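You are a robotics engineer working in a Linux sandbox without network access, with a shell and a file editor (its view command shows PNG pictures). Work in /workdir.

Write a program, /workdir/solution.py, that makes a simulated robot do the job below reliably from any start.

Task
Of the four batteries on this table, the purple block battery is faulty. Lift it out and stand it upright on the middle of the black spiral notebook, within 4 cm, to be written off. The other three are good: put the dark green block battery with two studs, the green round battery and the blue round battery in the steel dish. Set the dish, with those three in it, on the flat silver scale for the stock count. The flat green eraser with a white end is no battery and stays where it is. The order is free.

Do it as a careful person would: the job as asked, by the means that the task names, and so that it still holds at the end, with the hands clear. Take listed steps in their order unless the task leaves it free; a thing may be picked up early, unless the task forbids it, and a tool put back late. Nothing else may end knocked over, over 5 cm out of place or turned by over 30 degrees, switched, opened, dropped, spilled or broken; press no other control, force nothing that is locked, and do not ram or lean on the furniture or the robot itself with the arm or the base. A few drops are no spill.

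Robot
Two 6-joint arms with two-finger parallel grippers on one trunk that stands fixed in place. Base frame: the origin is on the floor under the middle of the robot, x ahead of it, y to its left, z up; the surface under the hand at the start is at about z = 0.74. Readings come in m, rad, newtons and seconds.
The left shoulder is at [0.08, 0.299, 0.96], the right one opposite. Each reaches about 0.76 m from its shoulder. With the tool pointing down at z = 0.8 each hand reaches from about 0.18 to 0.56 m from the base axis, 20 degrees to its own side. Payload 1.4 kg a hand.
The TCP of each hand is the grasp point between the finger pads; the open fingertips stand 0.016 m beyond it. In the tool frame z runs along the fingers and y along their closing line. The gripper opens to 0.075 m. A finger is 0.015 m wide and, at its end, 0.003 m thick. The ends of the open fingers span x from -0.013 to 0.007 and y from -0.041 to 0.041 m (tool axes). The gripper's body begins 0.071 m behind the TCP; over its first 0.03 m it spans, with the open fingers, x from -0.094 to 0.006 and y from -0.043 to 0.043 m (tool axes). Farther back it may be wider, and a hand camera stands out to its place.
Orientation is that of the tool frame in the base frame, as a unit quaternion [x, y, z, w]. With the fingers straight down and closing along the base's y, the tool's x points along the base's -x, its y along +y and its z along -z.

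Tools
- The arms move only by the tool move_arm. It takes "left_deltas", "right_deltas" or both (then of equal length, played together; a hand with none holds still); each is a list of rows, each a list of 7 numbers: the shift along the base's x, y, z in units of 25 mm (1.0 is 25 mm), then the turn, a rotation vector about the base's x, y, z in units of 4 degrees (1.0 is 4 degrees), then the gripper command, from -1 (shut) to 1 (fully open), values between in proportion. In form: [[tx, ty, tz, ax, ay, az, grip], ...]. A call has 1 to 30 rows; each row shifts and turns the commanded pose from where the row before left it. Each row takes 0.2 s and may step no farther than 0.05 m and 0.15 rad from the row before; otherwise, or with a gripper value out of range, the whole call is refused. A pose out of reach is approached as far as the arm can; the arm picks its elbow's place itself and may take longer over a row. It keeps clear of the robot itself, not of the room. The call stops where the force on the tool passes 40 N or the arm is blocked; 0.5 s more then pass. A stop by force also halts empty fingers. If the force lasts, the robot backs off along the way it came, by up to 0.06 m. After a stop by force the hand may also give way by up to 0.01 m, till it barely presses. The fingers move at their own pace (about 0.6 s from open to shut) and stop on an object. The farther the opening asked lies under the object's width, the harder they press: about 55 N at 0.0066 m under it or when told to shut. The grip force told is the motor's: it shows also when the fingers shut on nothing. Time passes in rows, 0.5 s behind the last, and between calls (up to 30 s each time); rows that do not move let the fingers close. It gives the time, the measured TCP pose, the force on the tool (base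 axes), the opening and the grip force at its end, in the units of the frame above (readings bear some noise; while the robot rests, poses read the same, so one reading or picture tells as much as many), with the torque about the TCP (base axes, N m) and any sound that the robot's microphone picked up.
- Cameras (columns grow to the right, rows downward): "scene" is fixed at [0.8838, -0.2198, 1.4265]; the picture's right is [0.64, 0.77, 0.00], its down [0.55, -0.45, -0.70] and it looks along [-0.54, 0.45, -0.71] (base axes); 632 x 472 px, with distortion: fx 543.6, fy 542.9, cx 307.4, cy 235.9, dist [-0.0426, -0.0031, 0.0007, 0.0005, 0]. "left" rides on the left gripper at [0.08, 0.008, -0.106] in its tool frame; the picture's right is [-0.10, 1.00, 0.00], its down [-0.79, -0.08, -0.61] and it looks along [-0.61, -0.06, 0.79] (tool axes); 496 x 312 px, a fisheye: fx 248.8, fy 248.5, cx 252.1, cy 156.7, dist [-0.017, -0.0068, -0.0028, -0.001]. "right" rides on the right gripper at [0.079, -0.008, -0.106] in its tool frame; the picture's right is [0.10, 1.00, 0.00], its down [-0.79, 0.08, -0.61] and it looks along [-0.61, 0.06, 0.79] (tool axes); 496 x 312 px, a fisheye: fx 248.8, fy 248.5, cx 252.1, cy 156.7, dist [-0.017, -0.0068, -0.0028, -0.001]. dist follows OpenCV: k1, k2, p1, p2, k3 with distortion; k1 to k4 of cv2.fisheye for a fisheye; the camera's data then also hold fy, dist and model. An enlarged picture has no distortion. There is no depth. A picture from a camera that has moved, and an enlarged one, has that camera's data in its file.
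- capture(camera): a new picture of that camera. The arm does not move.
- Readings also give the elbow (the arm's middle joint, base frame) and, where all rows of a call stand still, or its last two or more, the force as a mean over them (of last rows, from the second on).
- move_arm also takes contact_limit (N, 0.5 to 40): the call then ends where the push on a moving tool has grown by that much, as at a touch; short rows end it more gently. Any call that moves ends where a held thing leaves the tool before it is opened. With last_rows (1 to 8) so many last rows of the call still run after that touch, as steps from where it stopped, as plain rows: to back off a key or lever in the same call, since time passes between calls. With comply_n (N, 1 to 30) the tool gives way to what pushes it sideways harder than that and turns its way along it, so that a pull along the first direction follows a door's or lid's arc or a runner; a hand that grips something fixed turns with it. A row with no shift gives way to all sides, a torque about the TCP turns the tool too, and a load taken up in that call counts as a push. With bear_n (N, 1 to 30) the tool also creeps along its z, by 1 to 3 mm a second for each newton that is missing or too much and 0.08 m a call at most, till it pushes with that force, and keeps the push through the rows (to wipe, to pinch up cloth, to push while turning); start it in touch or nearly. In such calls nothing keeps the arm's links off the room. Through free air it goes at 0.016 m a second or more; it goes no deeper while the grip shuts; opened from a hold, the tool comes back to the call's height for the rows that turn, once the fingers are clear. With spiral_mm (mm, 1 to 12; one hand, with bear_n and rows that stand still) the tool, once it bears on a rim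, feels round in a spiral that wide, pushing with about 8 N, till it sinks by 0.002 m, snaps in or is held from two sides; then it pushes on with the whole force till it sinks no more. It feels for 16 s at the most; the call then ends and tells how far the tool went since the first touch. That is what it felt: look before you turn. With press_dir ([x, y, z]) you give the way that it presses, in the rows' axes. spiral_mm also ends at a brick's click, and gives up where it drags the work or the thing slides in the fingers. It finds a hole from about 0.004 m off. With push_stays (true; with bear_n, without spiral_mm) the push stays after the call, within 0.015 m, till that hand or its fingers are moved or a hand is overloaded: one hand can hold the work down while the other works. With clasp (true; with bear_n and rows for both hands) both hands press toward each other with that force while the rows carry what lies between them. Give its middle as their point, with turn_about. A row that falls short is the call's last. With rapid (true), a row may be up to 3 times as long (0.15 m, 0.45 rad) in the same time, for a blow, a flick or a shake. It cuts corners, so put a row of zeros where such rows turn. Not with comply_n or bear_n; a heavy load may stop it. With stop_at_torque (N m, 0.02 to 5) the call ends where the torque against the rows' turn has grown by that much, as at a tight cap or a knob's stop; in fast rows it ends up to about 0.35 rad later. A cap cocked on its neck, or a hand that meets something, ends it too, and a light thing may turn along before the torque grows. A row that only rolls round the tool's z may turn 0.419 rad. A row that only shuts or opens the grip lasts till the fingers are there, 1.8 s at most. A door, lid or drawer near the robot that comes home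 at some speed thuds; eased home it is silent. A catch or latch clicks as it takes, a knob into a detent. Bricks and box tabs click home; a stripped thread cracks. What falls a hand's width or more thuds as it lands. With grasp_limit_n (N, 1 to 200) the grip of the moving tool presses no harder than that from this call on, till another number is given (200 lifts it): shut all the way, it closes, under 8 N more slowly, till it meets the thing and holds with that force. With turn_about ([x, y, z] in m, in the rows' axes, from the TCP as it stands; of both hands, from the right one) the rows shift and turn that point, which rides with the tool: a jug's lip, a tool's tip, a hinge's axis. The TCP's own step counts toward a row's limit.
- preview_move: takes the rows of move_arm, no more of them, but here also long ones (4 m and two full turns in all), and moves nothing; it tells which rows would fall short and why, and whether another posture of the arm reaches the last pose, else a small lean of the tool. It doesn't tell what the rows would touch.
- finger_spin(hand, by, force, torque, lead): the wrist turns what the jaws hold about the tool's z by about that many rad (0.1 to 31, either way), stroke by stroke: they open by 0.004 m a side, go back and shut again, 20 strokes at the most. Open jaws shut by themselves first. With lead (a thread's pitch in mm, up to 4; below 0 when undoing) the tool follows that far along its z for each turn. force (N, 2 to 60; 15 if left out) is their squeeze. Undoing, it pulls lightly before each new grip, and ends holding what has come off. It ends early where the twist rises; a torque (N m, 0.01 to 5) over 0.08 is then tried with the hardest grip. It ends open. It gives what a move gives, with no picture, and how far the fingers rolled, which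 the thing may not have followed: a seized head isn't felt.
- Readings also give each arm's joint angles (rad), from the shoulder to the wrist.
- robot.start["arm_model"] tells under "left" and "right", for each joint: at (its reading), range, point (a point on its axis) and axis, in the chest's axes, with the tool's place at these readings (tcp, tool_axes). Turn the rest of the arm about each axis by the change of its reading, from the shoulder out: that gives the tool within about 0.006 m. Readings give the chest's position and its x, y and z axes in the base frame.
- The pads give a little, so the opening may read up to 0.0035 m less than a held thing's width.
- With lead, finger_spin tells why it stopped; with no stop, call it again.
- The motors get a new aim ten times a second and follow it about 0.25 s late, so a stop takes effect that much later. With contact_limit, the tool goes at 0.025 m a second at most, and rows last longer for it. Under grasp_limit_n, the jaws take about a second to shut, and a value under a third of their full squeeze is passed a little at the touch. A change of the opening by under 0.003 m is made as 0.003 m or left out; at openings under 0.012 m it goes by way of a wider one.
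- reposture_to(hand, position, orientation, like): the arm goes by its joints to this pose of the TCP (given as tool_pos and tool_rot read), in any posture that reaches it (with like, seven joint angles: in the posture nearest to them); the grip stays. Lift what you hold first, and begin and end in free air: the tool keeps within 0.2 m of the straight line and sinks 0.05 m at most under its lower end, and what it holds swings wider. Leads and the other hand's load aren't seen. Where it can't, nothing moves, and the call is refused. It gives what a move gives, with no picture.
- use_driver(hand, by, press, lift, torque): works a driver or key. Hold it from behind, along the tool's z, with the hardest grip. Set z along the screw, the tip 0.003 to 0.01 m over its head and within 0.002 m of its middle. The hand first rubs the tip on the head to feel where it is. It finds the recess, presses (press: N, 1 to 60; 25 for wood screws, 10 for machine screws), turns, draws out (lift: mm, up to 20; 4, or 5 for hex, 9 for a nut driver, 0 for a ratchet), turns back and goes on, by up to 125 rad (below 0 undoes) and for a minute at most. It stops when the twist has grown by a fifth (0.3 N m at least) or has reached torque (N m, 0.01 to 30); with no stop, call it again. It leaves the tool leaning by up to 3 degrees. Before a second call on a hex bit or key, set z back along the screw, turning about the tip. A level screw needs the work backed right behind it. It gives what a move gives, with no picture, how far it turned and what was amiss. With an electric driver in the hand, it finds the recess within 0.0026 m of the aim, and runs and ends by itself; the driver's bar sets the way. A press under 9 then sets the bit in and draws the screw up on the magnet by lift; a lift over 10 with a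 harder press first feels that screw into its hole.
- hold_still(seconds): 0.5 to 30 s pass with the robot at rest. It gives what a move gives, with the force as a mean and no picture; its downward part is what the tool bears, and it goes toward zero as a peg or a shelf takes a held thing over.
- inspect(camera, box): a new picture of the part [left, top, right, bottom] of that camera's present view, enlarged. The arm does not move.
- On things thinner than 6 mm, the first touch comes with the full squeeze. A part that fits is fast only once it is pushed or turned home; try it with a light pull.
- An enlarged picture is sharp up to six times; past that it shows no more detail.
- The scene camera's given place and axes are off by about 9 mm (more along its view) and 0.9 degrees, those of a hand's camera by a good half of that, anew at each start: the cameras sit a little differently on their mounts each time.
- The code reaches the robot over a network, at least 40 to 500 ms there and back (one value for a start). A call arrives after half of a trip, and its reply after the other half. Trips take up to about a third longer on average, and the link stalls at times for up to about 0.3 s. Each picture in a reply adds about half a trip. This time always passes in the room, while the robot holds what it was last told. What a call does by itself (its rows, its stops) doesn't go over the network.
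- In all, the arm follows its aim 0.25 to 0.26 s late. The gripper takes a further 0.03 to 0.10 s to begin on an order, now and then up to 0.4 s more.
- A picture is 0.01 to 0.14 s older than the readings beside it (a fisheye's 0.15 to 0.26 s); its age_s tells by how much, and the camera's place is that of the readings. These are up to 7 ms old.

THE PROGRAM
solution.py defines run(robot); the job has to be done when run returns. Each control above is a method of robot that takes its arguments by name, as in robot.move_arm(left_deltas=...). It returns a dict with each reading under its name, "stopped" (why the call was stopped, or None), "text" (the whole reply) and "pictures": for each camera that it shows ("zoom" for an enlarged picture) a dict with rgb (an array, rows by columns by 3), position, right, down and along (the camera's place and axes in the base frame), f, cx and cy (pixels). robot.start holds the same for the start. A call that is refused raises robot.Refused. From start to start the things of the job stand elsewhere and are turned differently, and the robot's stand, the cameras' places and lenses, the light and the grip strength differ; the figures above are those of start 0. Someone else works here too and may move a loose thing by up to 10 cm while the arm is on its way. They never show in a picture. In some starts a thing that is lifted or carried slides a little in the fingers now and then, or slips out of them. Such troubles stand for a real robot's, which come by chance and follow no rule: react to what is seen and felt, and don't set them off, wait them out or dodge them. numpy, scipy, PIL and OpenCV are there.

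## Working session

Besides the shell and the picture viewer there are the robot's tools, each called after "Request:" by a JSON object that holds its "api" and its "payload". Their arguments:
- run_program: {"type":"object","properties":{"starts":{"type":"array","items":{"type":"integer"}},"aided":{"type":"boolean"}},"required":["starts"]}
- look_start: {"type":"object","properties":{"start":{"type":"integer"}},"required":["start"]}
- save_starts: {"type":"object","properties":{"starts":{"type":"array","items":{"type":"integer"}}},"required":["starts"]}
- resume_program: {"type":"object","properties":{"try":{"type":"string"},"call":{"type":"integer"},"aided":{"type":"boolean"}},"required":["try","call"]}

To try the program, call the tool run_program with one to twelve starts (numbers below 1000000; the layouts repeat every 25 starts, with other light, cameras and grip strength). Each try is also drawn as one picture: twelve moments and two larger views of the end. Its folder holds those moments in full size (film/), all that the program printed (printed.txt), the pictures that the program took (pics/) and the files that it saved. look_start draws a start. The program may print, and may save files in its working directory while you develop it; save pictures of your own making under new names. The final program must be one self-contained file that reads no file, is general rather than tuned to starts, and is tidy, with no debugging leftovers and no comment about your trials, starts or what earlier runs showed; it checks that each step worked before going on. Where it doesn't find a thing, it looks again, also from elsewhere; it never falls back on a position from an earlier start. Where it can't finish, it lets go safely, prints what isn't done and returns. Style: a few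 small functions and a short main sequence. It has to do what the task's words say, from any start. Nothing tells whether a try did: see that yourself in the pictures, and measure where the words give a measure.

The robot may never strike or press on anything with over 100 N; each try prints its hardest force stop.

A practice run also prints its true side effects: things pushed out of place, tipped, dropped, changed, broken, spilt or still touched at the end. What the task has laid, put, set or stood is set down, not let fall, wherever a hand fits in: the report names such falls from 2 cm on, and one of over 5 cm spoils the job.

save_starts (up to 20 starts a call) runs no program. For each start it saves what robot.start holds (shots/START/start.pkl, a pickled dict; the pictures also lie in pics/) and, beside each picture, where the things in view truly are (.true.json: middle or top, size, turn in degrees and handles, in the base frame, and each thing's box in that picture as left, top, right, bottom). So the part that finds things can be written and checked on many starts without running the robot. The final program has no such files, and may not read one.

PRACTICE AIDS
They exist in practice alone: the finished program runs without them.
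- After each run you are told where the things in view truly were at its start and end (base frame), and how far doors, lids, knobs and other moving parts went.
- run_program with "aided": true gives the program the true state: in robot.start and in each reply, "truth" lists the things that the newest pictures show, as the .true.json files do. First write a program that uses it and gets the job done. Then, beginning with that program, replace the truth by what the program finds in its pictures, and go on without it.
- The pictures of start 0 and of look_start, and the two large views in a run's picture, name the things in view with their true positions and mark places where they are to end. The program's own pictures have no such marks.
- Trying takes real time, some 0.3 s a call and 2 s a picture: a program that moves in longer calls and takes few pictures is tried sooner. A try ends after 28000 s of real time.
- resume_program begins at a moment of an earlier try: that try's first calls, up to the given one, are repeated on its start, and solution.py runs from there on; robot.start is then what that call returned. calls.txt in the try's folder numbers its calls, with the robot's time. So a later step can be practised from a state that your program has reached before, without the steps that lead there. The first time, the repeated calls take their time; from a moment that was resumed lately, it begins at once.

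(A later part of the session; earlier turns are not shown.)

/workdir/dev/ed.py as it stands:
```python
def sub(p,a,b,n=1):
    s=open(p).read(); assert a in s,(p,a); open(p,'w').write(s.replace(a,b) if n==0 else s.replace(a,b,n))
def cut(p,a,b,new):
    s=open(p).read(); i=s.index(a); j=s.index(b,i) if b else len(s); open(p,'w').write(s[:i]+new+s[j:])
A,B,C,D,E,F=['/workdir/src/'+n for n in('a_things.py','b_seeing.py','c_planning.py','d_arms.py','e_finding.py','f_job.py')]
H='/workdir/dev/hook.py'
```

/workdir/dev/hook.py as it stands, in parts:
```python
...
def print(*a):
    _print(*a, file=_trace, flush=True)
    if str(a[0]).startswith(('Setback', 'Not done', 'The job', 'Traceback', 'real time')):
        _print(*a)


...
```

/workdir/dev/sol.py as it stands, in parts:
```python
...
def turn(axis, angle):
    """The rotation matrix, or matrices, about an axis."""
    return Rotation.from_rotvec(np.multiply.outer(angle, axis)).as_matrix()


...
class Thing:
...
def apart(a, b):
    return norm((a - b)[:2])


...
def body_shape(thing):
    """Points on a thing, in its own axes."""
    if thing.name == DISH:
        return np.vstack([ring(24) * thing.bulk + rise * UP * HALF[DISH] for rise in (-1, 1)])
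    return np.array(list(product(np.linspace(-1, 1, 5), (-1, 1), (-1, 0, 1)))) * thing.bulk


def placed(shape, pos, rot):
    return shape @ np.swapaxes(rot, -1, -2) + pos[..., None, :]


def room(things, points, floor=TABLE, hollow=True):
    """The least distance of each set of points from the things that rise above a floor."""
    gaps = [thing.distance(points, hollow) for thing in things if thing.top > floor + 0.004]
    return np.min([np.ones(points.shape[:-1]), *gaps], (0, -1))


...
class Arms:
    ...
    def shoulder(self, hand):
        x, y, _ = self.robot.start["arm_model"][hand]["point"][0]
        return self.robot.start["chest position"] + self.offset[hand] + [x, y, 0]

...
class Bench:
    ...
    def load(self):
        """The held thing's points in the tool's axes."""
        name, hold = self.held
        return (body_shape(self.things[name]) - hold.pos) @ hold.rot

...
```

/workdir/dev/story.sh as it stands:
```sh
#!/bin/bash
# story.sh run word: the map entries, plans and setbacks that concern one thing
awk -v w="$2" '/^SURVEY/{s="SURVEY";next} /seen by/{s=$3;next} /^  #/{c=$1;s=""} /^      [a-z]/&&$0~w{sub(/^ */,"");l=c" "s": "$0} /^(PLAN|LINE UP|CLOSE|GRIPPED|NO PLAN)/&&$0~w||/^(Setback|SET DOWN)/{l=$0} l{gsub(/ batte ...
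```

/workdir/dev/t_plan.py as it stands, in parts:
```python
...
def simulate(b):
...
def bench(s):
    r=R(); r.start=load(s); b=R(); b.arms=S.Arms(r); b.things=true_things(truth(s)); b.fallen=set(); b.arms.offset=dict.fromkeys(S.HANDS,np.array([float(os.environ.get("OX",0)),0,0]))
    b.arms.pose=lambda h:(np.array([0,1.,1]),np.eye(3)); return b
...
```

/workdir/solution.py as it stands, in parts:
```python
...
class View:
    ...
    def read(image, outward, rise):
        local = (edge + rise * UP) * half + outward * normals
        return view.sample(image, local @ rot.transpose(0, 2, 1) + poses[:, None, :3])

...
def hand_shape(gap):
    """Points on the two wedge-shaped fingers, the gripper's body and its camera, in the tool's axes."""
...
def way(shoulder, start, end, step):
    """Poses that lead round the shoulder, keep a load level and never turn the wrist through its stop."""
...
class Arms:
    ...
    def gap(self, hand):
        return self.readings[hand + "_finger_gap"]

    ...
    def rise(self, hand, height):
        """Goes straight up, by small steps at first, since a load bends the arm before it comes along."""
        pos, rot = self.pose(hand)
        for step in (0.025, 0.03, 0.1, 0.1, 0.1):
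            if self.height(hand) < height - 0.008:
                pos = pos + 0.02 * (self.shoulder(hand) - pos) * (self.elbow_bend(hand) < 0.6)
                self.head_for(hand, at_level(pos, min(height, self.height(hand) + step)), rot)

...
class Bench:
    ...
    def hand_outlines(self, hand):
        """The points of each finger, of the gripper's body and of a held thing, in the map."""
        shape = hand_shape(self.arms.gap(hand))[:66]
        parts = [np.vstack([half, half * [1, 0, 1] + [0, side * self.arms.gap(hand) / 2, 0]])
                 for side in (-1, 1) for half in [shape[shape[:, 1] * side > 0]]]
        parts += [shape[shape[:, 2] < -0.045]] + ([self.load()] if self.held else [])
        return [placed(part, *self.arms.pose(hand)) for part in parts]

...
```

Request:
{"api": "run_program", "payload": {"starts": [350,351,353,354,355,357,358,359,360,361,363,364]}}

```text
start 350: the program ran to its end; ended at 338 s after 223 calls; force stops 0; side effects: none; picture: runs/020_start350/film.png
truly, at the start (base frame, m): purple nine volt battery middle [0.462, 0.253, 0.764], turned -7.0 degrees; notebook middle [0.5, 0.481, 0.746], turned 11.0 degrees; green nine volt battery middle [0.293, 0.202, 0.764], turned 11.0 degrees; steel parts dish middle [0.585, 0.214, 0.761], turned 91.0 degrees; aa battery middle [0.39, 0.315, 0.747], turned -119.0 degrees; aa battery middle [0.383, 0.12, 0.747], turned 127.0 degrees; bench scale pan top [0.548, 0.038, 0.758], turned -90.0 degrees; eraser middle [0.35, 0.018, 0.746], turned -90.0 degrees; bench scale tare button middle [0.444, -0.017, 0.759], slid to -0.0 (shut 0.0, open 0.002); bench scale middle [0.53, 0.038, 0.749], turned -90.0 degrees
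truly, at the end (base frame, m): purple nine volt battery middle [0.502, 0.483, 0.777], turned 15.0 degrees; notebook middle [0.5, 0.481, 0.746], turned 11.0 degrees; green nine volt battery middle [0.552, 0.032, 0.796], turned 120.0 degrees; steel parts dish middle [0.55, 0.03, 0.779], turned 109.0 degrees; aa battery middle [0.556, -0.011, 0.779], turned -175.0 degrees; aa battery middle [0.533, 0.045, 0.779], turned -140.0 degrees; bench scale pan top [0.548, 0.038, 0.758], turned -90.0 degrees
truly, parts that move: bench scale tare button slides from 0 (shut) to 2 (open) mm: -0 at the start, -0 to -0 on the way, -0 at the end; far swivel chair seat turns from 0 (shut) to 360 (open) degrees: 0 at the start, 0 to 0 on the way, 0 at the end
The job is done.
real time 418 s, cpu 42 s

start 351: the program ran to its end; ended at 456 s after 260 calls; force stops 0; side effects: none; picture: runs/020_start351/film.png
truly, at the start (base frame, m): purple nine volt battery middle [0.388, 0.021, 0.764], turned 147.0 degrees; notebook middle [0.473, 0.317, 0.746], turned -80.0 degrees; green nine volt battery middle [0.367, -0.172, 0.764], turned 111.0 degrees; steel parts dish middle [0.585, -0.007, 0.761], turned 108.0 degrees; aa battery middle [0.446, 0.087, 0.747], turned -53.0 degrees; aa battery middle [0.407, -0.131, 0.747], turned 82.0 degrees; bench scale pan top [0.605, -0.21, 0.758], turned -90.0 degrees; eraser middle [0.407, -0.23, 0.746], turned -90.0 degrees; bench scale tare button middle [0.501, -0.265, 0.759], slid to -0.0 (shut 0.0, open 0.002); bench scale middle [0.587, -0.21, 0.749], turned -90.0 degrees
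truly, at the end (base frame, m): purple nine volt battery middle [0.482, 0.315, 0.777], turned 89.0 degrees; notebook middle [0.473, 0.317, 0.746], turned -80.0 degrees; green nine volt battery middle [0.62, -0.207, 0.796], turned 122.0 degrees; steel parts dish middle [0.611, -0.211, 0.779], turned 88.0 degrees; aa battery middle [0.603, -0.216, 0.779], turned -73.0 degrees; aa battery middle [0.65, -0.179, 0.779], turned 128.0 degrees; bench scale pan top [0.605, -0.21, 0.758], turned -90.0 degrees
truly, parts that move: bench scale tare button slides from 0 (shut) to 2 (open) mm: -0 at the start, -0 to -0 on the way, -0 at the end; far swivel chair seat turns from 0 (shut) to 360 (open) degrees: 0 at the start, 0 to 0 on the way, 0 at the end
The job is done.
real time 512 s, cpu 42 s

start 353: the program ran to its end; ended at 349 s after 220 calls; force stops 0; side effects: none; picture: runs/020_start353/film.png
truly, at the start (base frame, m): purple nine volt battery middle [0.273, -0.145, 0.764], turned 53.0 degrees; notebook middle [0.391, 0.113, 0.746], turned -84.0 degrees; green nine volt battery middle [0.291, -0.188, 0.764], turned -161.0 degrees; steel parts dish middle [0.505, -0.114, 0.761], turned 81.0 degrees; aa battery middle [0.356, -0.051, 0.747], turned 126.0 degrees; aa battery middle [0.369, -0.25, 0.747], turned 68.0 degrees; bench scale pan top [0.548, -0.353, 0.758], turned -90.0 degrees; eraser middle [0.35, -0.373, 0.746], turned -90.0 degrees; bench scale tare button middle [0.444, -0.408, 0.759], slid to -0.0 (shut 0.0, open 0.002); bench scale middle [0.53, -0.353, 0.749], turned -90.0 degrees
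truly, at the end (base frame, m): purple nine volt battery middle [0.397, 0.115, 0.777], turned 165.0 degrees; notebook middle [0.391, 0.113, 0.746], turned -84.0 degrees; green nine volt battery middle [0.552, -0.371, 0.796], turned 29.0 degrees; steel parts dish middle [0.547, -0.358, 0.779], turned 15.0 degrees; aa battery middle [0.576, -0.328, 0.779], turned -44.0 degrees; aa battery middle [0.529, -0.348, 0.779], turned -93.0 degrees; bench scale pan top [0.548, -0.353, 0.758], turned -90.0 degrees; eraser middle [0.35, -0.373, 0.746], turned -90.0 degrees
truly, parts that move: bench scale tare button slides from 0 (shut) to 2 (open) mm: -0 at the start, -0 to -0 on the way, -0 at the end
The job is done.
real time 399 s, cpu 38 s

start 354: the program ran to its end; ended at 337 s after 218 calls; force stops 0; side effects: none; picture: runs/020_start354/film.png
truly, at the start (base frame, m): purple nine volt battery middle [0.376, -0.001, 0.764], turned 118.0 degrees; notebook middle [0.514, 0.121, 0.746], turned -170.0 degrees; green nine volt battery middle [0.31, -0.32, 0.764], turned 48.0 degrees; steel parts dish middle [0.595, -0.121, 0.761], turned 105.0 degrees; aa battery middle [0.407, -0.051, 0.747], turned -165.0 degrees; aa battery middle [0.3, -0.267, 0.747], turned 175.0 degrees; bench scale pan top [0.548, -0.334, 0.758], turned -90.0 degrees; eraser middle [0.35, -0.354, 0.746], turned -90.0 degrees; bench scale tare button middle [0.444, -0.389, 0.759], slid to -0.0 (shut 0.0, open 0.002); bench scale middle [0.53, -0.334, 0.749], turned -90.0 degrees
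truly, at the end (base frame, m): purple nine volt battery middle [0.514, 0.124, 0.777], turned 166.0 degrees; notebook middle [0.514, 0.121, 0.746], turned -170.0 degrees; green nine volt battery middle [0.574, -0.32, 0.796], turned -30.0 degrees; steel parts dish middle [0.554, -0.341, 0.779], turned 73.0 degrees; aa battery middle [0.559, -0.361, 0.779], turned 165.0 degrees; aa battery middle [0.543, -0.326, 0.779], turned 54.0 degrees; bench scale pan top [0.548, -0.334, 0.758], turned -90.0 degrees; eraser middle [0.35, -0.354, 0.746], turned -90.0 degrees
truly, parts that move: bench scale tare button slides from 0 (shut) to 2 (open) mm: -0 at the start, -0 to -0 on the way, -0 at the end
The job is done.
real time 413 s, cpu 46 s

start 355: the program ran to its end; ended at 362 s after 216 calls; force stops 0; side effects: none; picture: runs/020_start355/film.png
truly, at the start (base frame, m): purple nine volt battery middle [0.293, 0.271, 0.764], turned -107.0 degrees; notebook middle [0.475, 0.449, 0.746], turned 148.0 degrees; green nine volt battery middle [0.316, 0.191, 0.764], turned 164.0 degrees; steel parts dish middle [0.488, 0.141, 0.761], turned 2.0 degrees; aa battery middle [0.475, 0.259, 0.747], turned 105.0 degrees; aa battery middle [0.277, 0.073, 0.747], turned -176.0 degrees; bench scale pan top [0.548, -0.033, 0.758], turned -90.0 degrees; eraser middle [0.35, -0.053, 0.746], turned -90.0 degrees; bench scale tare button middle [0.444, -0.088, 0.759], slid to -0.0 (shut 0.0, open 0.002); bench scale middle [0.53, -0.033, 0.749], turned -90.0 degrees
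truly, at the end (base frame, m): purple nine volt battery middle [0.473, 0.461, 0.777], turned 104.0 degrees; notebook middle [0.475, 0.449, 0.746], turned 148.0 degrees; green nine volt battery middle [0.543, -0.05, 0.796], turned -116.0 degrees; steel parts dish middle [0.541, -0.049, 0.779], turned -19.0 degrees; aa battery middle [0.581, -0.058, 0.779], turned 75.0 degrees; aa battery middle [0.53, -0.039, 0.779], turned 63.0 degrees; bench scale pan top [0.548, -0.033, 0.758], turned -90.0 degrees
truly, parts that move: bench scale tare button slides from 0 (shut) to 2 (open) mm: -0 at the start, -0 to -0 on the way, -0 at the end
The job is done.
real time 426 s, cpu 41 s

start 357: the program ran to its end; ended at 545 s after 308 calls; force stops 0; side effects: none; picture: runs/020_start357/film.png
truly, at the start (base frame, m): purple nine volt battery middle [0.268, 0.176, 0.764], turned -157.0 degrees; notebook middle [0.407, 0.428, 0.746], turned 164.0 degrees; green nine volt battery middle [0.242, -0.013, 0.764], turned 132.0 degrees; steel parts dish middle [0.504, 0.085, 0.761], turned -178.0 degrees; aa battery middle [0.301, 0.244, 0.747], turned 50.0 degrees; aa battery middle [0.25, -0.066, 0.747], turned -94.0 degrees; bench scale pan top [0.498, -0.14, 0.758], turned -90.0 degrees; eraser middle [0.3, -0.16, 0.746], turned -90.0 degrees; bench scale tare button middle [0.394, -0.195, 0.759], slid to -0.0 (shut 0.0, open 0.002); bench scale middle [0.48, -0.14, 0.749], turned -90.0 degrees
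truly, at the end (base frame, m): purple nine volt battery middle [0.405, 0.435, 0.777], turned 106.0 degrees; notebook middle [0.407, 0.428, 0.746], turned 164.0 degrees; green nine volt battery middle [0.531, -0.161, 0.796], turned -147.0 degrees; steel parts dish middle [0.498, -0.15, 0.779], turned -141.0 degrees; aa battery middle [0.508, -0.135, 0.779], turned -43.0 degrees; aa battery middle [0.502, -0.102, 0.779], turned -2.0 degrees; bench scale pan top [0.498, -0.14, 0.758], turned -90.0 degrees
truly, parts that move: bench scale tare button slides from 0 (shut) to 2 (open) mm: -0 at the start, -0 to -0 on the way, -0 at the end; far swivel chair seat turns from 0 (shut) to 360 (open) degrees: 0 at the start, 0 to 0 on the way, 0 at the end
Setback: the blue round battery is not between the fingers
The job is done.
real time 576 s, cpu 54 s

start 358: the program ran to its end; ended at 336 s after 214 calls; force stops 0; side effects: none; picture: runs/020_start358/film.png
truly, at the start (base frame, m): purple nine volt battery middle [0.255, 0.246, 0.764], turned -12.0 degrees; notebook middle [0.388, 0.46, 0.746], turned -135.0 degrees; green nine volt battery middle [0.222, 0.09, 0.764], turned -179.0 degrees; steel parts dish middle [0.548, 0.128, 0.761], turned -91.0 degrees; aa battery middle [0.411, 0.231, 0.747], turned 166.0 degrees; aa battery middle [0.244, -0.058, 0.747], turned 179.0 degrees; bench scale pan top [0.498, -0.07, 0.758], turned -90.0 degrees; eraser middle [0.3, -0.09, 0.746], turned -90.0 degrees; bench scale tare button middle [0.394, -0.125, 0.759], slid to -0.0 (shut 0.0, open 0.002); bench scale middle [0.48, -0.07, 0.749], turned -90.0 degrees
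truly, at the end (base frame, m): purple nine volt battery middle [0.39, 0.456, 0.777], turned 118.0 degrees; notebook middle [0.388, 0.46, 0.746], turned -135.0 degrees; green nine volt battery middle [0.49, -0.077, 0.796], turned -31.0 degrees; steel parts dish middle [0.499, -0.072, 0.779], turned -169.0 degrees; aa battery middle [0.516, -0.087, 0.779], turned 49.0 degrees; aa battery middle [0.499, -0.055, 0.779], turned 169.0 degrees; bench scale pan top [0.498, -0.07, 0.758], turned -90.0 degrees
truly, parts that move: bench scale tare button slides from 0 (shut) to 2 (open) mm: -0 at the start, -0 to -0 on the way, -0 at the end; far swivel chair seat turns from 0 (shut) to 360 (open) degrees: 0 at the start, 0 to 0 on the way, 0 at the end
The job is done.
real time 410 s, cpu 36 s

start 359: the program ran to its end; ended at 403 s after 218 calls; force stops 0; side effects: none; picture: runs/020_start359/film.png
truly, at the start (base frame, m): purple nine volt battery middle [0.332, -0.128, 0.764], turned -150.0 degrees; notebook middle [0.461, 0.121, 0.746], turned 104.0 degrees; green nine volt battery middle [0.38, -0.296, 0.764], turned -27.0 degrees; steel parts dish middle [0.538, -0.108, 0.761], turned -23.0 degrees; aa battery middle [0.306, -0.073, 0.747], turned 157.0 degrees; aa battery middle [0.281, -0.246, 0.747], turned -54.0 degrees; bench scale pan top [0.548, -0.361, 0.758], turned -90.0 degrees; eraser middle [0.35, -0.381, 0.746], turned -90.0 degrees; bench scale tare button middle [0.444, -0.416, 0.759], slid to -0.0 (shut 0.0, open 0.002); bench scale middle [0.53, -0.361, 0.749], turned -90.0 degrees
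truly, at the end (base frame, m): purple nine volt battery middle [0.463, 0.122, 0.777], turned -123.0 degrees; notebook middle [0.461, 0.121, 0.746], turned 104.0 degrees; green nine volt battery middle [0.551, -0.358, 0.796], turned 31.0 degrees; steel parts dish middle [0.549, -0.358, 0.779], turned -71.0 degrees; aa battery middle [0.565, -0.34, 0.779], turned 143.0 degrees; aa battery middle [0.529, -0.349, 0.779], turned -92.0 degrees; bench scale pan top [0.548, -0.361, 0.758], turned -90.0 degrees; eraser middle [0.35, -0.381, 0.746], turned -90.0 degrees
truly, parts that move: bench scale tare button slides from 0 (shut) to 2 (open) mm: -0 at the start, -0 to -0 on the way, -0 at the end
The job is done.
real time 441 s, cpu 40 s

start 360: the program ran to its end; ended at 331 s after 225 calls; force stops 0; side effects: none; picture: runs/020_start360/film.png
truly, at the start (base frame, m): purple nine volt battery middle [0.281, -0.056, 0.764], turned -47.0 degrees; notebook middle [0.406, 0.209, 0.746], turned 178.0 degrees; green nine volt battery middle [0.354, -0.221, 0.764], turned 18.0 degrees; steel parts dish middle [0.512, -0.071, 0.761], turned 36.0 degrees; aa battery middle [0.364, -0.048, 0.747], turned 22.0 degrees; aa battery middle [0.278, -0.247, 0.747], turned 33.0 degrees; bench scale pan top [0.548, -0.348, 0.758], turned -90.0 degrees; eraser middle [0.35, -0.368, 0.746], turned -90.0 degrees; bench scale tare button middle [0.444, -0.403, 0.759], slid to -0.0 (shut 0.0, open 0.002); bench scale middle [0.53, -0.348, 0.749], turned -90.0 degrees
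truly, at the end (base frame, m): purple nine volt battery middle [0.411, 0.206, 0.777], turned -106.0 degrees; notebook middle [0.406, 0.209, 0.746], turned 178.0 degrees; green nine volt battery middle [0.568, -0.344, 0.796], turned -72.0 degrees; steel parts dish middle [0.555, -0.344, 0.779], turned -25.0 degrees; aa battery middle [0.545, -0.387, 0.779], turned 3.0 degrees; aa battery middle [0.556, -0.323, 0.779], turned -133.0 degrees; bench scale pan top [0.548, -0.348, 0.758], turned -90.0 degrees; eraser middle [0.35, -0.368, 0.746], turned -90.0 degrees
truly, parts that move: bench scale tare button slides from 0 (shut) to 2 (open) mm: -0 at the start, -0 to -0 on the way, -0 at the end
The job is done.
real time 419 s, cpu 42 s

start 361: the program ran to its end; ended at 345 s after 219 calls; force stops 0; side effects: none; picture: runs/020_start361/film.png
truly, at the start (base frame, m): purple nine volt battery middle [0.239, -0.132, 0.764], turned 154.0 degrees; notebook middle [0.449, 0.103, 0.746], turned -145.0 degrees; green nine volt battery middle [0.236, -0.322, 0.764], turned -72.0 degrees; steel parts dish middle [0.445, -0.203, 0.761], turned -177.0 degrees; aa battery middle [0.34, -0.084, 0.747], turned -134.0 degrees; aa battery middle [0.288, -0.259, 0.747], turned 164.0 degrees; bench scale pan top [0.498, -0.387, 0.758], turned -90.0 degrees; eraser middle [0.3, -0.407, 0.746], turned -90.0 degrees; bench scale tare button middle [0.394, -0.442, 0.759], slid to -0.0 (shut 0.0, open 0.002); bench scale middle [0.48, -0.387, 0.749], turned -90.0 degrees
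truly, at the end (base frame, m): purple nine volt battery middle [0.452, 0.099, 0.777], turned 61.0 degrees; notebook middle [0.449, 0.103, 0.746], turned -145.0 degrees; green nine volt battery middle [0.485, -0.384, 0.796], turned 157.0 degrees; steel parts dish middle [0.503, -0.387, 0.779], turned -129.0 degrees; aa battery middle [0.532, -0.381, 0.779], turned -73.0 degrees; aa battery middle [0.492, -0.406, 0.779], turned 167.0 degrees; bench scale pan top [0.498, -0.387, 0.758], turned -90.0 degrees; eraser middle [0.3, -0.407, 0.746], turned -90.0 degrees; bench scale tare button middle [0.394, -0.442, 0.759], slid to -0.0 (shut 0.0, open 0.002)
truly, parts that move: bench scale tare button slides from 0 (shut) to 2 (open) mm: -0 at the start, -0 to -0 on the way, -0 at the end
The job is done.
real time 418 s, cpu 39 s

start 363: the program ran to its end; ended at 405 s after 226 calls; force stops 0; side effects: none; picture: runs/020_start363/film.png
truly, at the start (base frame, m): purple nine volt battery middle [0.226, 0.239, 0.764], turned 4.0 degrees; notebook middle [0.362, 0.474, 0.746], turned 145.0 degrees; green nine volt battery middle [0.298, 0.11, 0.764], turned -37.0 degrees; steel parts dish middle [0.45, 0.158, 0.761], turned 93.0 degrees; aa battery middle [0.296, 0.193, 0.747], turned 25.0 degrees; aa battery middle [0.309, 0.055, 0.747], turned -115.0 degrees; bench scale pan top [0.498, -0.027, 0.758], turned -90.0 degrees; eraser middle [0.3, -0.047, 0.746], turned -90.0 degrees; bench scale tare button middle [0.394, -0.082, 0.759], slid to -0.0 (shut 0.0, open 0.002); bench scale middle [0.48, -0.027, 0.749], turned -90.0 degrees
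truly, at the end (base frame, m): purple nine volt battery middle [0.359, 0.475, 0.777], turned 120.0 degrees; notebook middle [0.362, 0.474, 0.746], turned 145.0 degrees; green nine volt battery middle [0.499, -0.027, 0.796], turned 68.0 degrees; steel parts dish middle [0.503, -0.031, 0.779], turned 19.0 degrees; aa battery middle [0.529, -0.025, 0.779], turned -84.0 degrees; aa battery middle [0.485, -0.004, 0.779], turned -117.0 degrees; bench scale pan top [0.498, -0.027, 0.758], turned -90.0 degrees
truly, parts that move: bench scale tare button slides from 0 (shut) to 2 (open) mm: -0 at the start, -0 to -0 on the way, -0 at the end
The job is done.
real time 472 s, cpu 41 s

start 364: the program ran to its end; ended at 350 s after 235 calls; force stops 0; side effects: none; picture: runs/020_start364/film.png
truly, at the start (base frame, m): purple nine volt battery middle [0.296, 0.063, 0.764], turned 49.0 degrees; notebook middle [0.576, 0.247, 0.746], turned -31.0 degrees; green nine volt battery middle [0.352, -0.02, 0.764], turned 41.0 degrees; steel parts dish middle [0.546, 0.013, 0.761], turned -2.0 degrees; aa battery middle [0.405, 0.058, 0.747], turned 107.0 degrees; aa battery middle [0.367, -0.092, 0.747], turned -48.0 degrees; bench scale pan top [0.548, -0.177, 0.758], turned -90.0 degrees; eraser middle [0.35, -0.197, 0.746], turned -90.0 degrees; bench scale tare button middle [0.444, -0.232, 0.759], slid to -0.0 (shut 0.0, open 0.002); bench scale middle [0.53, -0.177, 0.749], turned -90.0 degrees
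truly, at the end (base frame, m): purple nine volt battery middle [0.585, 0.244, 0.777], turned 105.0 degrees; notebook middle [0.576, 0.247, 0.746], turned -31.0 degrees; green nine volt battery middle [0.582, -0.194, 0.796], turned 23.0 degrees; steel parts dish middle [0.549, -0.182, 0.779], turned -7.0 degrees; aa battery middle [0.569, -0.135, 0.779], turned 158.0 degrees; aa battery middle [0.561, -0.162, 0.779], turned -49.0 degrees; bench scale pan top [0.548, -0.177, 0.758], turned -90.0 degrees
truly, parts that move: bench scale tare button slides from 0 (shut) to 2 (open) mm: -0 at the start, -0 to -0 on the way, -0 at the end; far swivel chair seat turns from 0 (shut) to 360 (open) degrees: 0 at the start, 0 to 0 on the way, 0 at the end
The job is done.
real time 419 s, cpu 43 s
```

```bash
cd /workdir; bash dev/story.sh 020_start357 blue | sed -n 1,40p | cut -c1-200
```

```text
#8 scene: blue round [ 0.2481 -0.0928 0.7471] yaw 86 m 0.95
#8 SURVEY: blue round [ 0.2481 -0.0928 0.7471] yaw 86 m 0.95
PLAN blue round left pos [ 0.2482 -0.0911 0.7591] z [-0.01 -0.21 -0.98] gap 0.046 -> [0.482 0.0836 0.7731] z [ 0.16 0.14 -0.98] dish cost 0.7 0.2s
SET DOWN miss -0.0049 xy [ 0.0001 0.0015 -0.0049]
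#53 scene: blue round [ 0.2481 -0.0928 0.7471] yaw 86 m 0.95
#53 SURVEY: blue round [ 0.2481 -0.0928 0.7471] yaw 86 m 0.95
PLAN blue round left pos [ 0.2482 -0.0911 0.7591] z [-0.01 -0.21 -0.98] gap 0.046 -> [0.4821 0.0836 0.7731] z [ 0.16 0.14 -0.98] dish cost 0.8 0.3s
#57 left: blue round [ 0.218 -0.0947 0.7471] yaw 84 m 0.79
#64 scene: blue round [ 0.248 -0.0928 0.7471] yaw 86 m 0.95
#64 SURVEY: blue round [ 0.248 -0.0928 0.7471] yaw 86 m 0.95
LINE UP blue round [ 0.2481 -0.0928 0.7471] yaw 84 m 0.79 
PLAN blue round left pos [ 0.2484 -0.0895 0.7595] z [-0.04 -0.4 -0.91] gap 0.046 -> [0.4812 0.0491 0.7735] z [ 0.26 -0.32 -0.91] dish cost 6.4 0.2s
CLOSE blue round [ 0.2481 -0.0928 0.7471] yaw 85 m 0.80 
CLOSE blue round [ 0.2481 -0.0928 0.7529] yaw 84 m 0.75 
Setback: the blue round is not between the fingers
#108 scene: blue round [ 0.2394 -0.0922 0.7471] yaw 86 m 0.99
#108 SURVEY: blue round [ 0.2394 -0.0922 0.7471] yaw 86 m 0.99
PLAN blue round right pos [ 0.2434 -0.0925 0.7594] z [-0.5 0.03 -0.87] gap 0.063 -> [0.2633 0.0978 0.7594] z [-0.42 0.28 -0.87] None cost 13.2 0.3s
#118 scene: blue round [ 0.2394 -0.0922 0.7471] yaw 86 m 0.99
#118 SURVEY: blue round [ 0.2394 -0.0922 0.7471] yaw 86 m 0.99
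SET DOWN miss 0.0001 xy [ 0.0002 -0.0003 0.0001]
#160 scene: blue round [ 0.2394 -0.0922 0.7471] yaw 86 m 0.99
#160 SURVEY: blue round [ 0.2394 -0.0922 0.7471] yaw 86 m 0.99
PLAN blue round left pos [ 0.2395 -0.0906 0.7591] z [-0.01 -0.21 -0.98] gap 0.046 -> [0.5147 0.0898 0.7731] z [ 0.17 -0.11 -0.98] dish cost 1.2 0.2s
#164 left: blue round [ 0.2222 -0.1071 0.7471] yaw 85 m 0.98
LINE UP blue round [ 0.2394 -0.0922 0.7471] yaw 85 m 0.98 
PLAN blue round left pos [ 0.2398 -0.0877 0.7591] z [-0.05 -0.57 -0.82] gap 0.046 -> [0.518 0.0872 0.7731] z [ 0.47 -0.33 -0.82] dish cost 7.0 0.2s
#169 left: blue round [ 0.24 -0.1008 0.7471] yaw 84 m 0.95
LINE UP blue round [ 0.2394 -0.0922 0.7471] yaw 84 m 0.95 
PLAN blue round left pos [ 0.2399 -0.0877 0.7591] z [-0.06 -0.57 -0.82] gap 0.046 -> [0.518 0.0872 0.7731] z [ 0.46 -0.34 -0.82] dish cost 6.4 0.1s
CLOSE blue round [ 0.2394 -0.0922 0.7471] yaw 82 m 0.66 
CLOSE blue round [ 0.2394 -0.0922 0.7544] yaw 85 m 0.81 
GRIPPED blue round err [-0.0013 0.001 -0.0021]
SET DOWN miss 0.0022 xy [ 0.0069 -0.0024 0.0022]
#217 left: blue round [0.5389 0.0796 0.7611] yaw 144 m 0.97
#224 scene: blue round [0.5217 0.078 0.7611] yaw 147 m 1.00
#224 SURVEY: blue round [0.5217 0.078 0.7611] yaw 147 m 1.00
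SET DOWN miss -0.0011 xy [ 0.0036 -0.003 -0.0011]
#261 left: blue round [0.5237 0.076 0.7611] yaw -34 m 1.00
#267 scene: blue round [0.5216 0.0779 0.7611] yaw 147 m 1.00
```

```bash
cd /workdir; n=$(grep -n "not between" runs/020_start357/trace.txt | head -1 | cut -d: -f1); sed -n "$((n-42)),$((n+1))p" runs/020_start357/trace.txt | cut -c1-200
```

```text
      notebook [0.4013 0.4067 0.7465] yaw -16 m 0.52
      scale [ 0.4788 -0.1583  0.749 ] yaw 1 m 0.74
      dish [0.5023 0.0657 0.761 ] yaw 0 m 0.75
  #65 l n=30 d=[ 190.2 -621.4  -26.4] g=1.00 -> t=121.8 [0.2309, -0.0617, 0.9143] F[-1.8, 3.7, -2.5] gap 0.0750  
LINE UP blue round battery [ 0.2481 -0.0928  0.7471] yaw 84 m 0.79 offset [ 0.0222 -0.0042  0.    ] mount [0. 0. 0.]
PLAN blue round battery left pos [ 0.2484 -0.0895  0.7595] z [-0.04 -0.4  -0.91] y [ 0.99 -0.1   0.  ] gap 0.046 -> [0.4812 0.0491 0.7735] z [ 0.26 -0.32 -0.91] y [0.78 0.63 0.  ] dish cost 6.4 0.2s
  #66 l n=6 d=[ -4.7 -23.7   0. ] g=0.23 -> t=124.0 [0.2246, -0.087, 0.9101] F[2.4, -4.6, 0.2] gap 0.0460  
  #67 l n=6 d=[  1.6   1.6 -28. ] g=0.23 12-> t=126.1 [0.2246, -0.0869, 0.8867] F[0.4, -1.4, 0.5] gap 0.0460  
  #68 l n=6 d=[  1.6   1.5 -28. ] g=0.23 12-> t=128.1 [0.2267, -0.0865, 0.8635] F[-0.3, -0.6, 1.9] gap 0.0460  
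  #69 l n=6 d=[ -0.5   1.1 -28. ] g=0.23 12-> t=130.2 [0.2263, -0.085, 0.8335] F[-0.7, 0.3, 0.9] gap 0.0460  
  #70 l n=6 d=[ -0.1  -0.4 -28. ] g=0.23 12-> t=132.2 [0.2276, -0.0874, 0.8075] F[0.8, -1.1, 1.3] gap 0.0460  
  #71 l n=5 d=[ -1.4   2.  -21.3] g=0.23 12-> t=134.1 [0.2259, -0.0852, 0.7849] F[-0.4, 0.7, 1.3] gap 0.0460  
  #72 capture {'camera': 'left'}
  #73 inspect {'camera': 'left', 'box': [186, 35, 318, 168]}
CLOSE blue round battery [ 0.2481 -0.0928  0.7471] yaw 85 m 0.80 offset [ 0.021  -0.0035  0.    ]
  #74 l n=1 d=[ 1.4 -0.8  0. ] g=0.23 -> t=136.1 [0.2261, -0.0834, 0.7826] F[-1.4, 3.0, 1.3] gap 0.0460  
  #75 l n=1 d=[ 1.2 -2.6  0. ] g=0.23 -> t=137.1 [0.2257, -0.0853, 0.7821] F[-0.8, 2.9, 2.3] gap 0.0460  
  #76 l n=4 d=[  1.6  -0.7 -16.6] g=0.23 12-> t=138.8 [0.2293, -0.0889, 0.7671] F[-0.3, 0.8, 2.7] gap 0.0460  
  #77 l n=12 d=[0. 0. 0.] g=0.23 B-> t=142.0 [0.2293, -0.0892, 0.7631] F[-1.6, 0.8, 7.4] gap 0.0460  
  #78 l n=12 d=[0. 0. 0.] g=0.23 B-> t=145.2 [0.2293, -0.0892, 0.763] F[-1.2, 1.4, 7.9] gap 0.0460  
  #79 l n=12 d=[0. 0. 0.] g=0.23 B-> t=148.5 [0.2294, -0.0892, 0.7633] F[0.1, 0.3, 6.1] gap 0.0460  
REACHED blue round battery 0.0117 z 0.7529
  #80 l n=2 d=[ 0. -0. 25.] g=0.23 -> t=149.7 [0.226, -0.0817, 0.7689] F[-0.7, -0.1, -2.9] gap 0.0460  
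  #81 l n=2 d=[ 3.4 -7.5 23.1] g=0.23 -> t=150.9 [0.231, -0.0919, 0.7936] F[2.9, -3.9, -3.7] gap 0.0460  
  #82 l n=1 d=[-3.7  5.9  0. ] g=0.23 -> t=152.0 [0.2298, -0.0891, 0.7974] F[1.5, -4.1, -1.1] gap 0.0460  
  #83 l n=2 d=[-2.5  3.1 -5.4] g=0.23 12-> t=153.2 [0.2267, -0.0842, 0.7949] F[0.8, -0.4, -0.2] gap 0.0460  
  #84 capture {'camera': 'left'}
  #85 inspect {'camera': 'left', 'box': [188, 34, 317, 164]}
CLOSE blue round battery [ 0.2481 -0.0928  0.7529] yaw 84 m 0.75 offset [ 0.0292 -0.0078  0.    ]
  #86 l n=1 d=[-7.5  2.5  0. ] g=0.23 -> t=155.2 [0.221, -0.0798, 0.7898] F[0.5, -2.4, -0.6] gap 0.0460  
  #87 l n=1 d=[-1.8 -1.9  0. ] g=0.23 -> t=156.4 [0.2185, -0.082, 0.7904] F[4.0, -6.1, -2.4] gap 0.0460  
  #88 l n=4 d=[  0.7   0.3 -19.1] g=0.23 12-> t=158.0 [0.2207, -0.0868, 0.7814] F[0.0, 0.0, 2.7] gap 0.0460  
  #89 l n=3 d=[ -1.5   5.1 -10.1] g=0.23 12-> t=159.2 [0.2199, -0.086, 0.7804] F[0.1, 0.2, 1.6] gap 0.0460  OUT OF REACH
  #90 l n=3 d=[-0.7  4.3 -9.1] g=0.23 12-> t=160.5 [0.2198, -0.086, 0.7804] F[-0.2, 0.3, 1.2] gap 0.0460  OUT OF REACH
  #91 l n=12 d=[0. 0. 0.] g=0.23 B-> t=161.5 [0.2198, -0.0859, 0.7803] F[0.3, 0.7, 1.7] gap 0.0460  OUT OF REACH
  #92 l n=12 d=[0. 0. 0.] g=0.23 B-> t=162.6 [0.2197, -0.0859, 0.7803] F[-0.1, 0.2, 2.4] gap 0.0460  OUT OF REACH
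REACHED blue round battery 0.0340 z 0.7699
  #93 l n=2 d=[-0.  0. 25.] g=0.23 -> t=163.8 [0.2165, -0.078, 0.7933] F[0.4, 0.1, -2.8] gap 0.0460  
  #94 l n=2 d=[ 3.2 -7.9 15.7] g=0.23 -> t=165.1 [0.2208, -0.0883, 0.8094] F[3.4, -5.2, -2.5] gap 0.0460  
  #95 l n=1 d=[-1.6  6.6  0. ] g=0.23 -> t=166.2 [0.2193, -0.0833, 0.8106] F[-0.4, -0.6, -1.9] gap 0.0460  
  #96 capture {'camera': 'left'}
  #97 inspect {'camera': 'left', 'box': [184, 30, 317, 163]}
Setback: the blue round battery is not between the fingers
  #98 l n=2 d=[ 0.  0. 25.] g=0.23 -> t=168.5 [0.218, -0.0817, 0.8335] F[1.0, -0.5, -3.9] gap 0.0460  
```

```bash
cd /workdir; grep -E "(12|25|B)-> .*OUT OF REACH" runs/01[4-9]_start*/trace.txt runs/020*/trace.txt | cut -d: -f1 | sort | uniq -c; echo; grep -E "[0-9] -> .*OUT OF REACH" runs/01[7-9]_start*/trace.txt runs/020*/trace.txt | cut -c1-190 | head -30; python3 - <<'EOF'
import pickle
L=pickle.load(open('/workdir/runs/020_start357/log.pkl','rb'))
print(L[88][2]['text'][:600])
EOF
```

```text
     45 runs/015_start227/trace.txt
      4 runs/020_start357/trace.txt

runs/017_start275/trace.txt:  #205 l n=2 d=[0. 0. 0.] g=-0.23 -> t=323.8 [0.4841, 0.0516, 0.8026] F[0.9, -0.1, 0.4] gap 0.0294  OUT OF REACH
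runs/017_start276/trace.txt:  #151 l n=2 d=[0. 0. 0.] g=-0.38 -> t=276.8 [0.5983, 0.0045, 0.7812] F[0.1, 0.1, 0.1] gap 0.0228  OUT OF REACH
runs/018_start312/trace.txt:  #75 l n=2 d=[0. 0. 0.] g=0.14 -> t=151.5 [0.6545, 0.0313, 0.7876] F[3.9, -1.3, 0.2] gap 0.0429  OUT OF REACH
runs/018_start317/trace.txt:  #164 r n=1 d=[ 2.7 -0.3 12.4] g=1.00 -> t=268.6 [0.588, -0.0842, 0.8178] F[8.3, 6.2, -0.5] gap 0.0749 stopped in row 1 (right hand): the force on the tool passe
runs/019_start312/trace.txt:  #75 l n=2 d=[0. 0. 0.] g=0.14 -> t=150.2 [0.6544, 0.0319, 0.8033] F[0.4, 0.3, 0.3] gap 0.0429  OUT OF REACH
runs/019_start331/trace.txt:  #77 l n=2 d=[0. 0. 0.] g=-0.38 -> t=143.1 [0.5806, 0.0258, 0.7779] F[3.1, -2.1, 0.7] gap 0.0227  OUT OF REACH
runs/019_start331/trace.txt:  #170 r n=4 d=[ 0.7  0.9 58.9] g=-0.38 -> t=312.5 [0.3481, 0.0045, 0.8348] F[9.1, 9.2, -1.6] gap 0.0231  OUT OF REACH
runs/019_start331/trace.txt:  #171 r n=2 d=[-0.1  0.1 15.2] g=-0.38 -> t=313.8 [0.3468, 0.0025, 0.843] F[4.6, 4.0, -0.1] gap 0.0231  OUT OF REACH
runs/019_start337/trace.txt:  #74 l n=2 d=[0. 0. 0.] g=0.14 -> t=143.5 [0.6597, 0.0236, 0.7898] F[0.5, -0.5, 0.2] gap 0.0432  OUT OF REACH
runs/020_start363/trace.txt:  #216 l n=2 d=[0. 0. 0.] g=-0.22 -> t=387.1 [0.4424, -0.0012, 0.7904] F[-0.2, -0.4, -0.4] gap 0.0289  OUT OF REACH
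clock: 159.2
left_tool_pos: [0.2199, -0.086, 0.7804]
left_tool_rot: [0.728, 0.65, -0.158, 0.15]
left_force: [0.1, 0.2, 1.6]
left_wrist_torque: [0.07, 0.03, 0.02]
left_finger_gap: 0.046
left_finger_force: 0.1
left_joint angles: [1.143, 0.592, 0.0, 1.911, 0.248, 1.361, -0.499]
left_elbow: [0.1289, 0.1478, 1.1792]
left hand out of reach, approached as far as the arm can: row 2 (row 2: the arm would meet the robot's body; short by 0.004 m and 0.0 rad)
right_tool_pos: [0.0386, -0.5583, 0.9411]
right_tool_rot: [0.737, 0.676, 0.001, -0.002]
right_force: [0.1, -0.4, 0.2]
right_wrist_torque: [0.0, 0.03
```

```bash
cd /workdir/dev; cat t_plan.py; ls
```

```text
from common import *
import sol as S, time, sys, os
np.set_printoptions(precision=3,suppress=True,linewidth=200)
NM={'notebook':S.NOTEBOOK,'bench scale':S.SCALE,'steel parts dish':S.DISH,'purple nine volt battery':S.PURPLE,'green nine volt battery':S.GREEN_BLOCK,'eraser':S.ERASER}
def true_things(T):
    out={}; cells=list(S.CELLS)
    for t in T:
        n=cells.pop() if t['name']=='aa battery' else NM.get(t['name'])
        if n:
            yaw=0 if n==S.SCALE else np.radians(t['yaw']); p=np.array(t['centre']); p[2]=S.TABLE+S.HALF[n][2]
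            out[n]=S.Thing(n,p,S.turn(S.UP,yaw))
    return out
class R: pass
def simulate(b):
    tries=dict.fromkeys(S.GOAL,0); line=''
    while True:
        plan=S.next_plan(b,tries)
        if not plan: break
        hold,spot,goal,cost=plan; n=spot.name; tries[n]+=1; th=b.things
        t=th[n]; pos,rot=hold.at(t.pos,t.rot); p2,r2=hold.at(spot.pos,spot.rot); sh=b.arms.shoulder(hold.hand)
        rm=S.room([o for o in th.values() if o is not t],S.placed(S.hand_shape(hold.gap),pos,rot))
        rm2=S.room(S.others(th,n),S.placed(S.hand_shape(S.release_gap(t,hold.width)),p2,r2),spot.bottom)
        line+=f' |{"".join(w[0] for w in n.split()[:2])} {hold.hand[0]}{"" if goal else " RELAY"} {np.degrees(np.arccos(min(1,-rot[2,2]))):.0f}° w{hold.width*1e3:.0f}+{(hold.gap-hold.width)*1e3:.0f} rm{rm*1e3:.0f}/{rm2*1e3:.0f} c{cost:.1f}'
        b.things=S.moved(th,spot)
    return line+''.join(' FAIL '+n for n in S.GOAL if not S.is_done(b.things,n))
def bench(s):
    r=R(); r.start=load(s); b=R(); b.arms=S.Arms(r); b.things=true_things(truth(s)); b.fallen=set(); b.arms.offset=dict.fromkeys(S.HANDS,np.array([float(os.environ.get("OX",0)),0,0]))
    b.arms.pose=lambda h:(np.array([0,1.,1]),np.eye(3)); return b
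if __name__=='__main__':
  for s in range(int(sys.argv[1]),int(sys.argv[2])):
    t0=time.time(); print(f'{s:2d}'+simulate(bench(s)),'%.0fs'%(time.time()-t0),flush=True)
beam.py
build.sh
camerr.py
colours.py
common.py
ed.py
exphead.py
hook.py
keep_debug.py
meas.py
meas2.py
park.py
rec.py
replay.py
rim_ref.pkl
rl.py
sheet.py
sheet0.png
sheet1.png
sheet2.png
sheet2.py
sheeth.png
sol.py
sol_old.py
src_v1
src_v2
src_v3
story.sh
t_aimd.py
t_bare.py
t_bend.py
t_big.py
t_blocks.py
t_cellgrip.py
t_close.py
t_dish.py
t_dish2.py
t_end.py
t_end2.py
t_fin2.py
t_final.py
t_first.py
t_gb.py
t_gb2.py
t_grey.py
t_last.py
t_light.py
t_lying.py
t_nb.py
t_onscale.py
t_open.py
t_plan.py
t_pnp.py
t_refit.py
t_release.py
t_rim.py
t_rim2.py
t_rim3.py
t_show.py
t_small.py
t_stops.py
t_studs.py
t_trunk.py
t_wb.py
t_z.py
t_z2.py
t_zoom.py
tr.sh
v.png
v0.png
v1.png
vhand.png
vscene.png
```

```bash
cd /workdir/dev; cat > t_rand.py <<'EOF'
"""Planner on shuffled layouts."""
from t_plan import *
from multiprocessing import Pool
def shuffled(seed):
    rnd=np.random.default_rng(seed); b=bench(seed%25); th=b.things
    off=np.append(rnd.normal(size=2)*.012,0); b.arms.offset=dict.fromkeys(S.HANDS,off)
    for n in (S.DISH,S.NOTEBOOK,*S.BLOCKS,*S.CELLS):
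        for _ in range(200):
            t=S.Thing(n,th[n].pos+np.append(rnd.uniform(-.06,.06,2),0),S.turn(S.UP,rnd.uniform(0,7)))
            pts=S.placed(S.body_shape(t),t.pos,t.rot)
            far=min(S.apart(t.pos,b.arms.shoulder(h)) for h in S.HANDS)
            if t.pos[0]>.22 and far<.635 and S.room([o for o in th.values() if o.name!=n],pts,hollow=False)>.02: th[n]=t; break
    return b
def job(seed):
    b=shuffled(seed); desc={n:t.pos[:2].round(3).tolist() for n,t in b.things.items()}; line=simulate(b)
    return seed,line,desc
if __name__=='__main__':
    import re
    res=Pool(2).map(job,range(int(sys.argv[1]),int(sys.argv[2])),1)
    for s,l,d in res:
        if 'FAIL' in l or max(map(float,re.findall(r' c(\S+)',l)))>10: print(s,l,'\n    ',d if 'FAIL' in l else '')
    print(len(res),sum('FAIL' in l for s,l,d in res),sum('RELAY' in l for s,l,d in res))
EOF
time OMP_NUM_THREADS=1 python3 t_rand.py 0 150
```

```text
12  |pb l 0° w17+32 rm46/174 c0.0 |gb r 35° w17+32 rm66/25 c5.2 |gr r 35° w14+32 rm37/4 c10.2 |d r 14° w3+40 rm15/463 c0.8 |br r 35° w14+32 rm81/4 c6.7 
     
19  |pb l 12° w17+32 rm35/263 c0.3 |gb l 35° w26+32 rm27/33 c3.6 |gr l RELAY 15° w14+32 rm66/102 c9.1 |gr r 35° w14+32 rm72/5 c7.1 |br l RELAY 15° w14+32 rm30/99 c11.3 |br r 35° w14+32 rm90/1 c9.3 |d r 14° w3+30 rm9/543 c1.9 
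     
35  |pb l 0° w17+32 rm49/182 c0.0 |gr r 35° w14+32 rm37/14 c3.4 |gb l 35° w17+32 rm24/19 c4.9 |br r 24° w50+25 rm88/3 c13.6 |d r 28° w3+30 rm14/495 c2.4 
     
37  |pb l 0° w17+32 rm49/177 c0.0 |gr l 35° w14+32 rm77/15 c3.6 |gb l 35° w26+32 rm28/13 c5.5 |br l 24° w50+25 rm48/4 c11.5 |d r 18° w3+40 rm12/433 c1.8 
     
56  |pb l 12° w17+32 rm63/181 c0.1 |gr l 35° w14+32 rm34/12 c6.1 |br r RELAY 0° w14+32 rm49/52 c8.0 |br l 35° w14+32 rm43/11 c6.0 |gb r RELAY 12° w26+32 rm119/42 c11.8 |gb l 45° w17+32 rm51/4 c9.8 |d l 18° w3+30 rm7/322 c3.8 
     
57  |pb l 15° w17+32 rm46/210 c0.6 |br l 24° w14+22 rm38/18 c3.1 |gb l 15° w26+32 rm62/16 c3.2 |gr l 12° w50+25 rm37/6 c11.1 |d r 14° w3+40 rm11/523 c1.0 
     
69  |pb l 15° w17+32 rm29/174 c0.3 |gr r 35° w14+32 rm71/14 c4.7 |gb l 35° w26+32 rm15/13 c5.3 |br l RELAY 15° w14+32 rm26/24 c10.7 |br r 35° w14+32 rm53/4 c8.7 |d r 14° w3+40 rm14/381 c0.7 
     
76  |pb l 0° w17+32 rm53/205 c0.0 |gb l 35° w17+32 rm55/20 c5.6 |br r 35° w14+32 rm76/8 c7.0 |d r 14° w3+40 rm11/467 c1.1 |gr r 35° w50+25 rm37/5 c11.4 
     
87  |pb l 0° w17+32 rm14/138 c0.5 |gr l 35° w14+32 rm25/13 c4.5 |br r RELAY 15° w14+32 rm35/89 c6.6 |br l 35° w14+32 rm87/13 c4.6 |gb r 45° w26+32 rm81/9 c10.4 |d r 28° w3+40 rm12/480 c2.4 
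     
101  |pb l 12° w17+32 rm51/240 c0.2 |gb l 35° w17+32 rm34/25 c5.6 |gr l 35° w14+32 rm62/2 c11.0 |br l 35° w14+32 rm73/0 c12.2 |d r 18° w3+30 rm8/464 c4.3 
     
114  |pb l 35° w17+32 rm46/81 c3.1 |gr l 35° w14+32 rm24/15 c3.7 |gb r 35° w17+32 rm44/23 c4.5 |br r 35° w14+32 rm89/6 c12.3 |d r 14° w3+40 rm12/398 c0.9 
     
129  |pb l 0° w17+32 rm25/102 c0.6 |gb r 35° w17+32 rm21/20 c6.0 |gr r 35° w14+32 rm75/1 c12.6 |d r 14° w3+30 rm11/361 c1.8 |br r 0° w14+32 rm37/6 c4.9 
     
131  |pb l 0° w17+32 rm37/147 c0.0 |gr l 35° w14+32 rm44/13 c4.4 |br r RELAY 0° w14+32 rm20/42 c6.4 |br l 35° w14+32 rm31/14 c4.4 |gb l 35° w26+32 rm91/4 c10.5 |d l 18° w3+30 rm11/348 c2.4 
     
148  |pb l 0° w17+32 rm59/134 c0.3 |br r 35° w14+32 rm66/14 c3.5 |gb l 35° w17+32 rm58/15 c4.5 |gr l RELAY 15° w14+32 rm162/78 c12.1 |gr l 35° w14+32 rm100/3 c10.1 |d r 14° w3+40 rm18/424 c0.5 
     
150 0 44
real	8m13.790s
user	15m45.270s
sys	0m19.626s
```

```bash
cd /workdir/dev; python3 - <<'EOF'
from ed import *
sub(F,'''        shape = hand_shape(self.arms.gap(hand))[:66]
''','''        shape = hand_shape(self.arms.gap(hand))
        shape = shape[shape[:, 2] > -0.06]
''')
sub(D,'''        """Goes straight up, by small steps at first, since a load bends the arm before it comes along."""
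''','''        """Goes up, by small steps at first, since a load bends the arm before it comes along.

        An arm that is nearly straight is drawn in a little on the way.
        """
''')
s=open(A).read().rstrip('\n'); open(A,'w').write(s+'\n\n\n')
EOF
cat build.sh; bash build.sh final; cd ..; awk 'length>120' solution.py; wc -l solution.py; python3 -m pyflakes solution.py 2>&1 | head; python3 -m pycodestyle --max-line-length=120 solution.py 2>&1 | head; grep -n -B3 -A2 "^# ----" solution.py | head -60; grep -n -i -E "open\(|pickle|truth|trial|debug|sabot|earlier" solution.py; python3 -c "
import solution as S, numpy as np
s=S.hand_shape(.03); assert np.array_equal(s[:66], s[s[:,2]>-.06]); print('ok')"
```

```text
#!/bin/bash
cd /workdir; cat src/[a-z]_*.py > dev/sol.py
if [ "$1" = debug ]; then cat dev/sol.py dev/hook.py > solution.py; echo "SABOTAGE = [$2]" >> solution.py; elif [ "$1" = final ]; then cp dev/sol.py solution.py; fi
1152 solution.py
python3.13: No module named pyflakes
python3.13: No module named pycodestyle
15-from scipy.ndimage import map_coordinates
16-from scipy.spatial.transform import Rotation
17-
18:# ---------------------------------------------------------------- the things
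19-
20-PURPLE, GREEN_BLOCK = "purple block battery", "green block battery"
--
119-
120-
121-
122:# ---------------------------------------------------------------- seeing
123-
124-WOOD = np.array([220.0, 184.0, 126.0])  # pictures are balanced so that the table has this colour
--
373-    return scale if right_way else replace(scale, rot=scale.rot * [-1, -1, 1])
374-
375-
376:# ---------------------------------------------------------------- planning
377-
378-HANDS, OPEN = ("left", "right"), 0.075
--
596-    return result
597-
598-
599:# ---------------------------------------------------------------- moving
600-
601-class Arms:
--
731-                    self.travel(hand, pos, rot, things)
732-
733-
734:# ---------------------------------------------------------------- finding
735-
736-BIG = (NOTEBOOK, SCALE, DISH)
--
853-                found[name] = facing(view, best, known.get(name)) if name == SCALE else best
854-
855-
856:# ---------------------------------------------------------------- the job
857-
858-LOOKOUTS = {"left": (0.4, -0.3, -1.0), "right": (1.0, 0.3, -0.4)}  # headings from the shoulder
ok
```

```bash
cd /workdir; head -c 60 src/b_seeing.py | od -c | head -3; sed -i '1{/^$/d}' src/b_seeing.py; bash dev/build.sh final; sed -n 114,124p solution.py; python3 - <<'EOF'
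import ast,re
src=open('/workdir/solution.py').read(); t=ast.parse(src)
names=set()
for n in ast.walk(t):
    if isinstance(n,(ast.FunctionDef,ast.ClassDef)): names.add(n.name)
    if isinstance(n,(ast.Import,ast.ImportFrom)): names|={a.asname or a.name for a in n.names}
for n in t.body:
    if isinstance(n,ast.Assign): names|={x.id for tg in n.targets for x in ast.walk(tg) if isinstance(x,ast.Name)}
print('unused:',[n for n in names if len(re.findall(r'\b'+n+r'\b',src))<2])
print(sorted(((n.end_lineno-n.lineno+1,n.name) for n in ast.walk(t) if isinstance(n,ast.FunctionDef)),reverse=True)[:6])
EOF
cp solution.py dev/final_v3.py
```

```text
0000000  \n   #       -   -   -   -   -   -   -   -   -   -   -   -   -
0000020   -   -   -   -   -   -   -   -   -   -   -   -   -   -   -   -
*
    return norm((a - b)[:2])


def at_level(pos, z):
    return np.append(pos[:2], z)


# ---------------------------------------------------------------- seeing

WOOD = np.array([220.0, 184.0, 126.0])  # pictures are balanced so that the table has this colour
ROOM_CAST = (0.02, 0, -0.09), (0.055, 0, -0.03)  # the least and the most tint that the grey room then has
unused: []
[(21, 'reach_down'), (20, 'outline_match'), (19, 'plans'), (19, 'fit_big'), (18, 'run'), (18, 'let_go')]
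```

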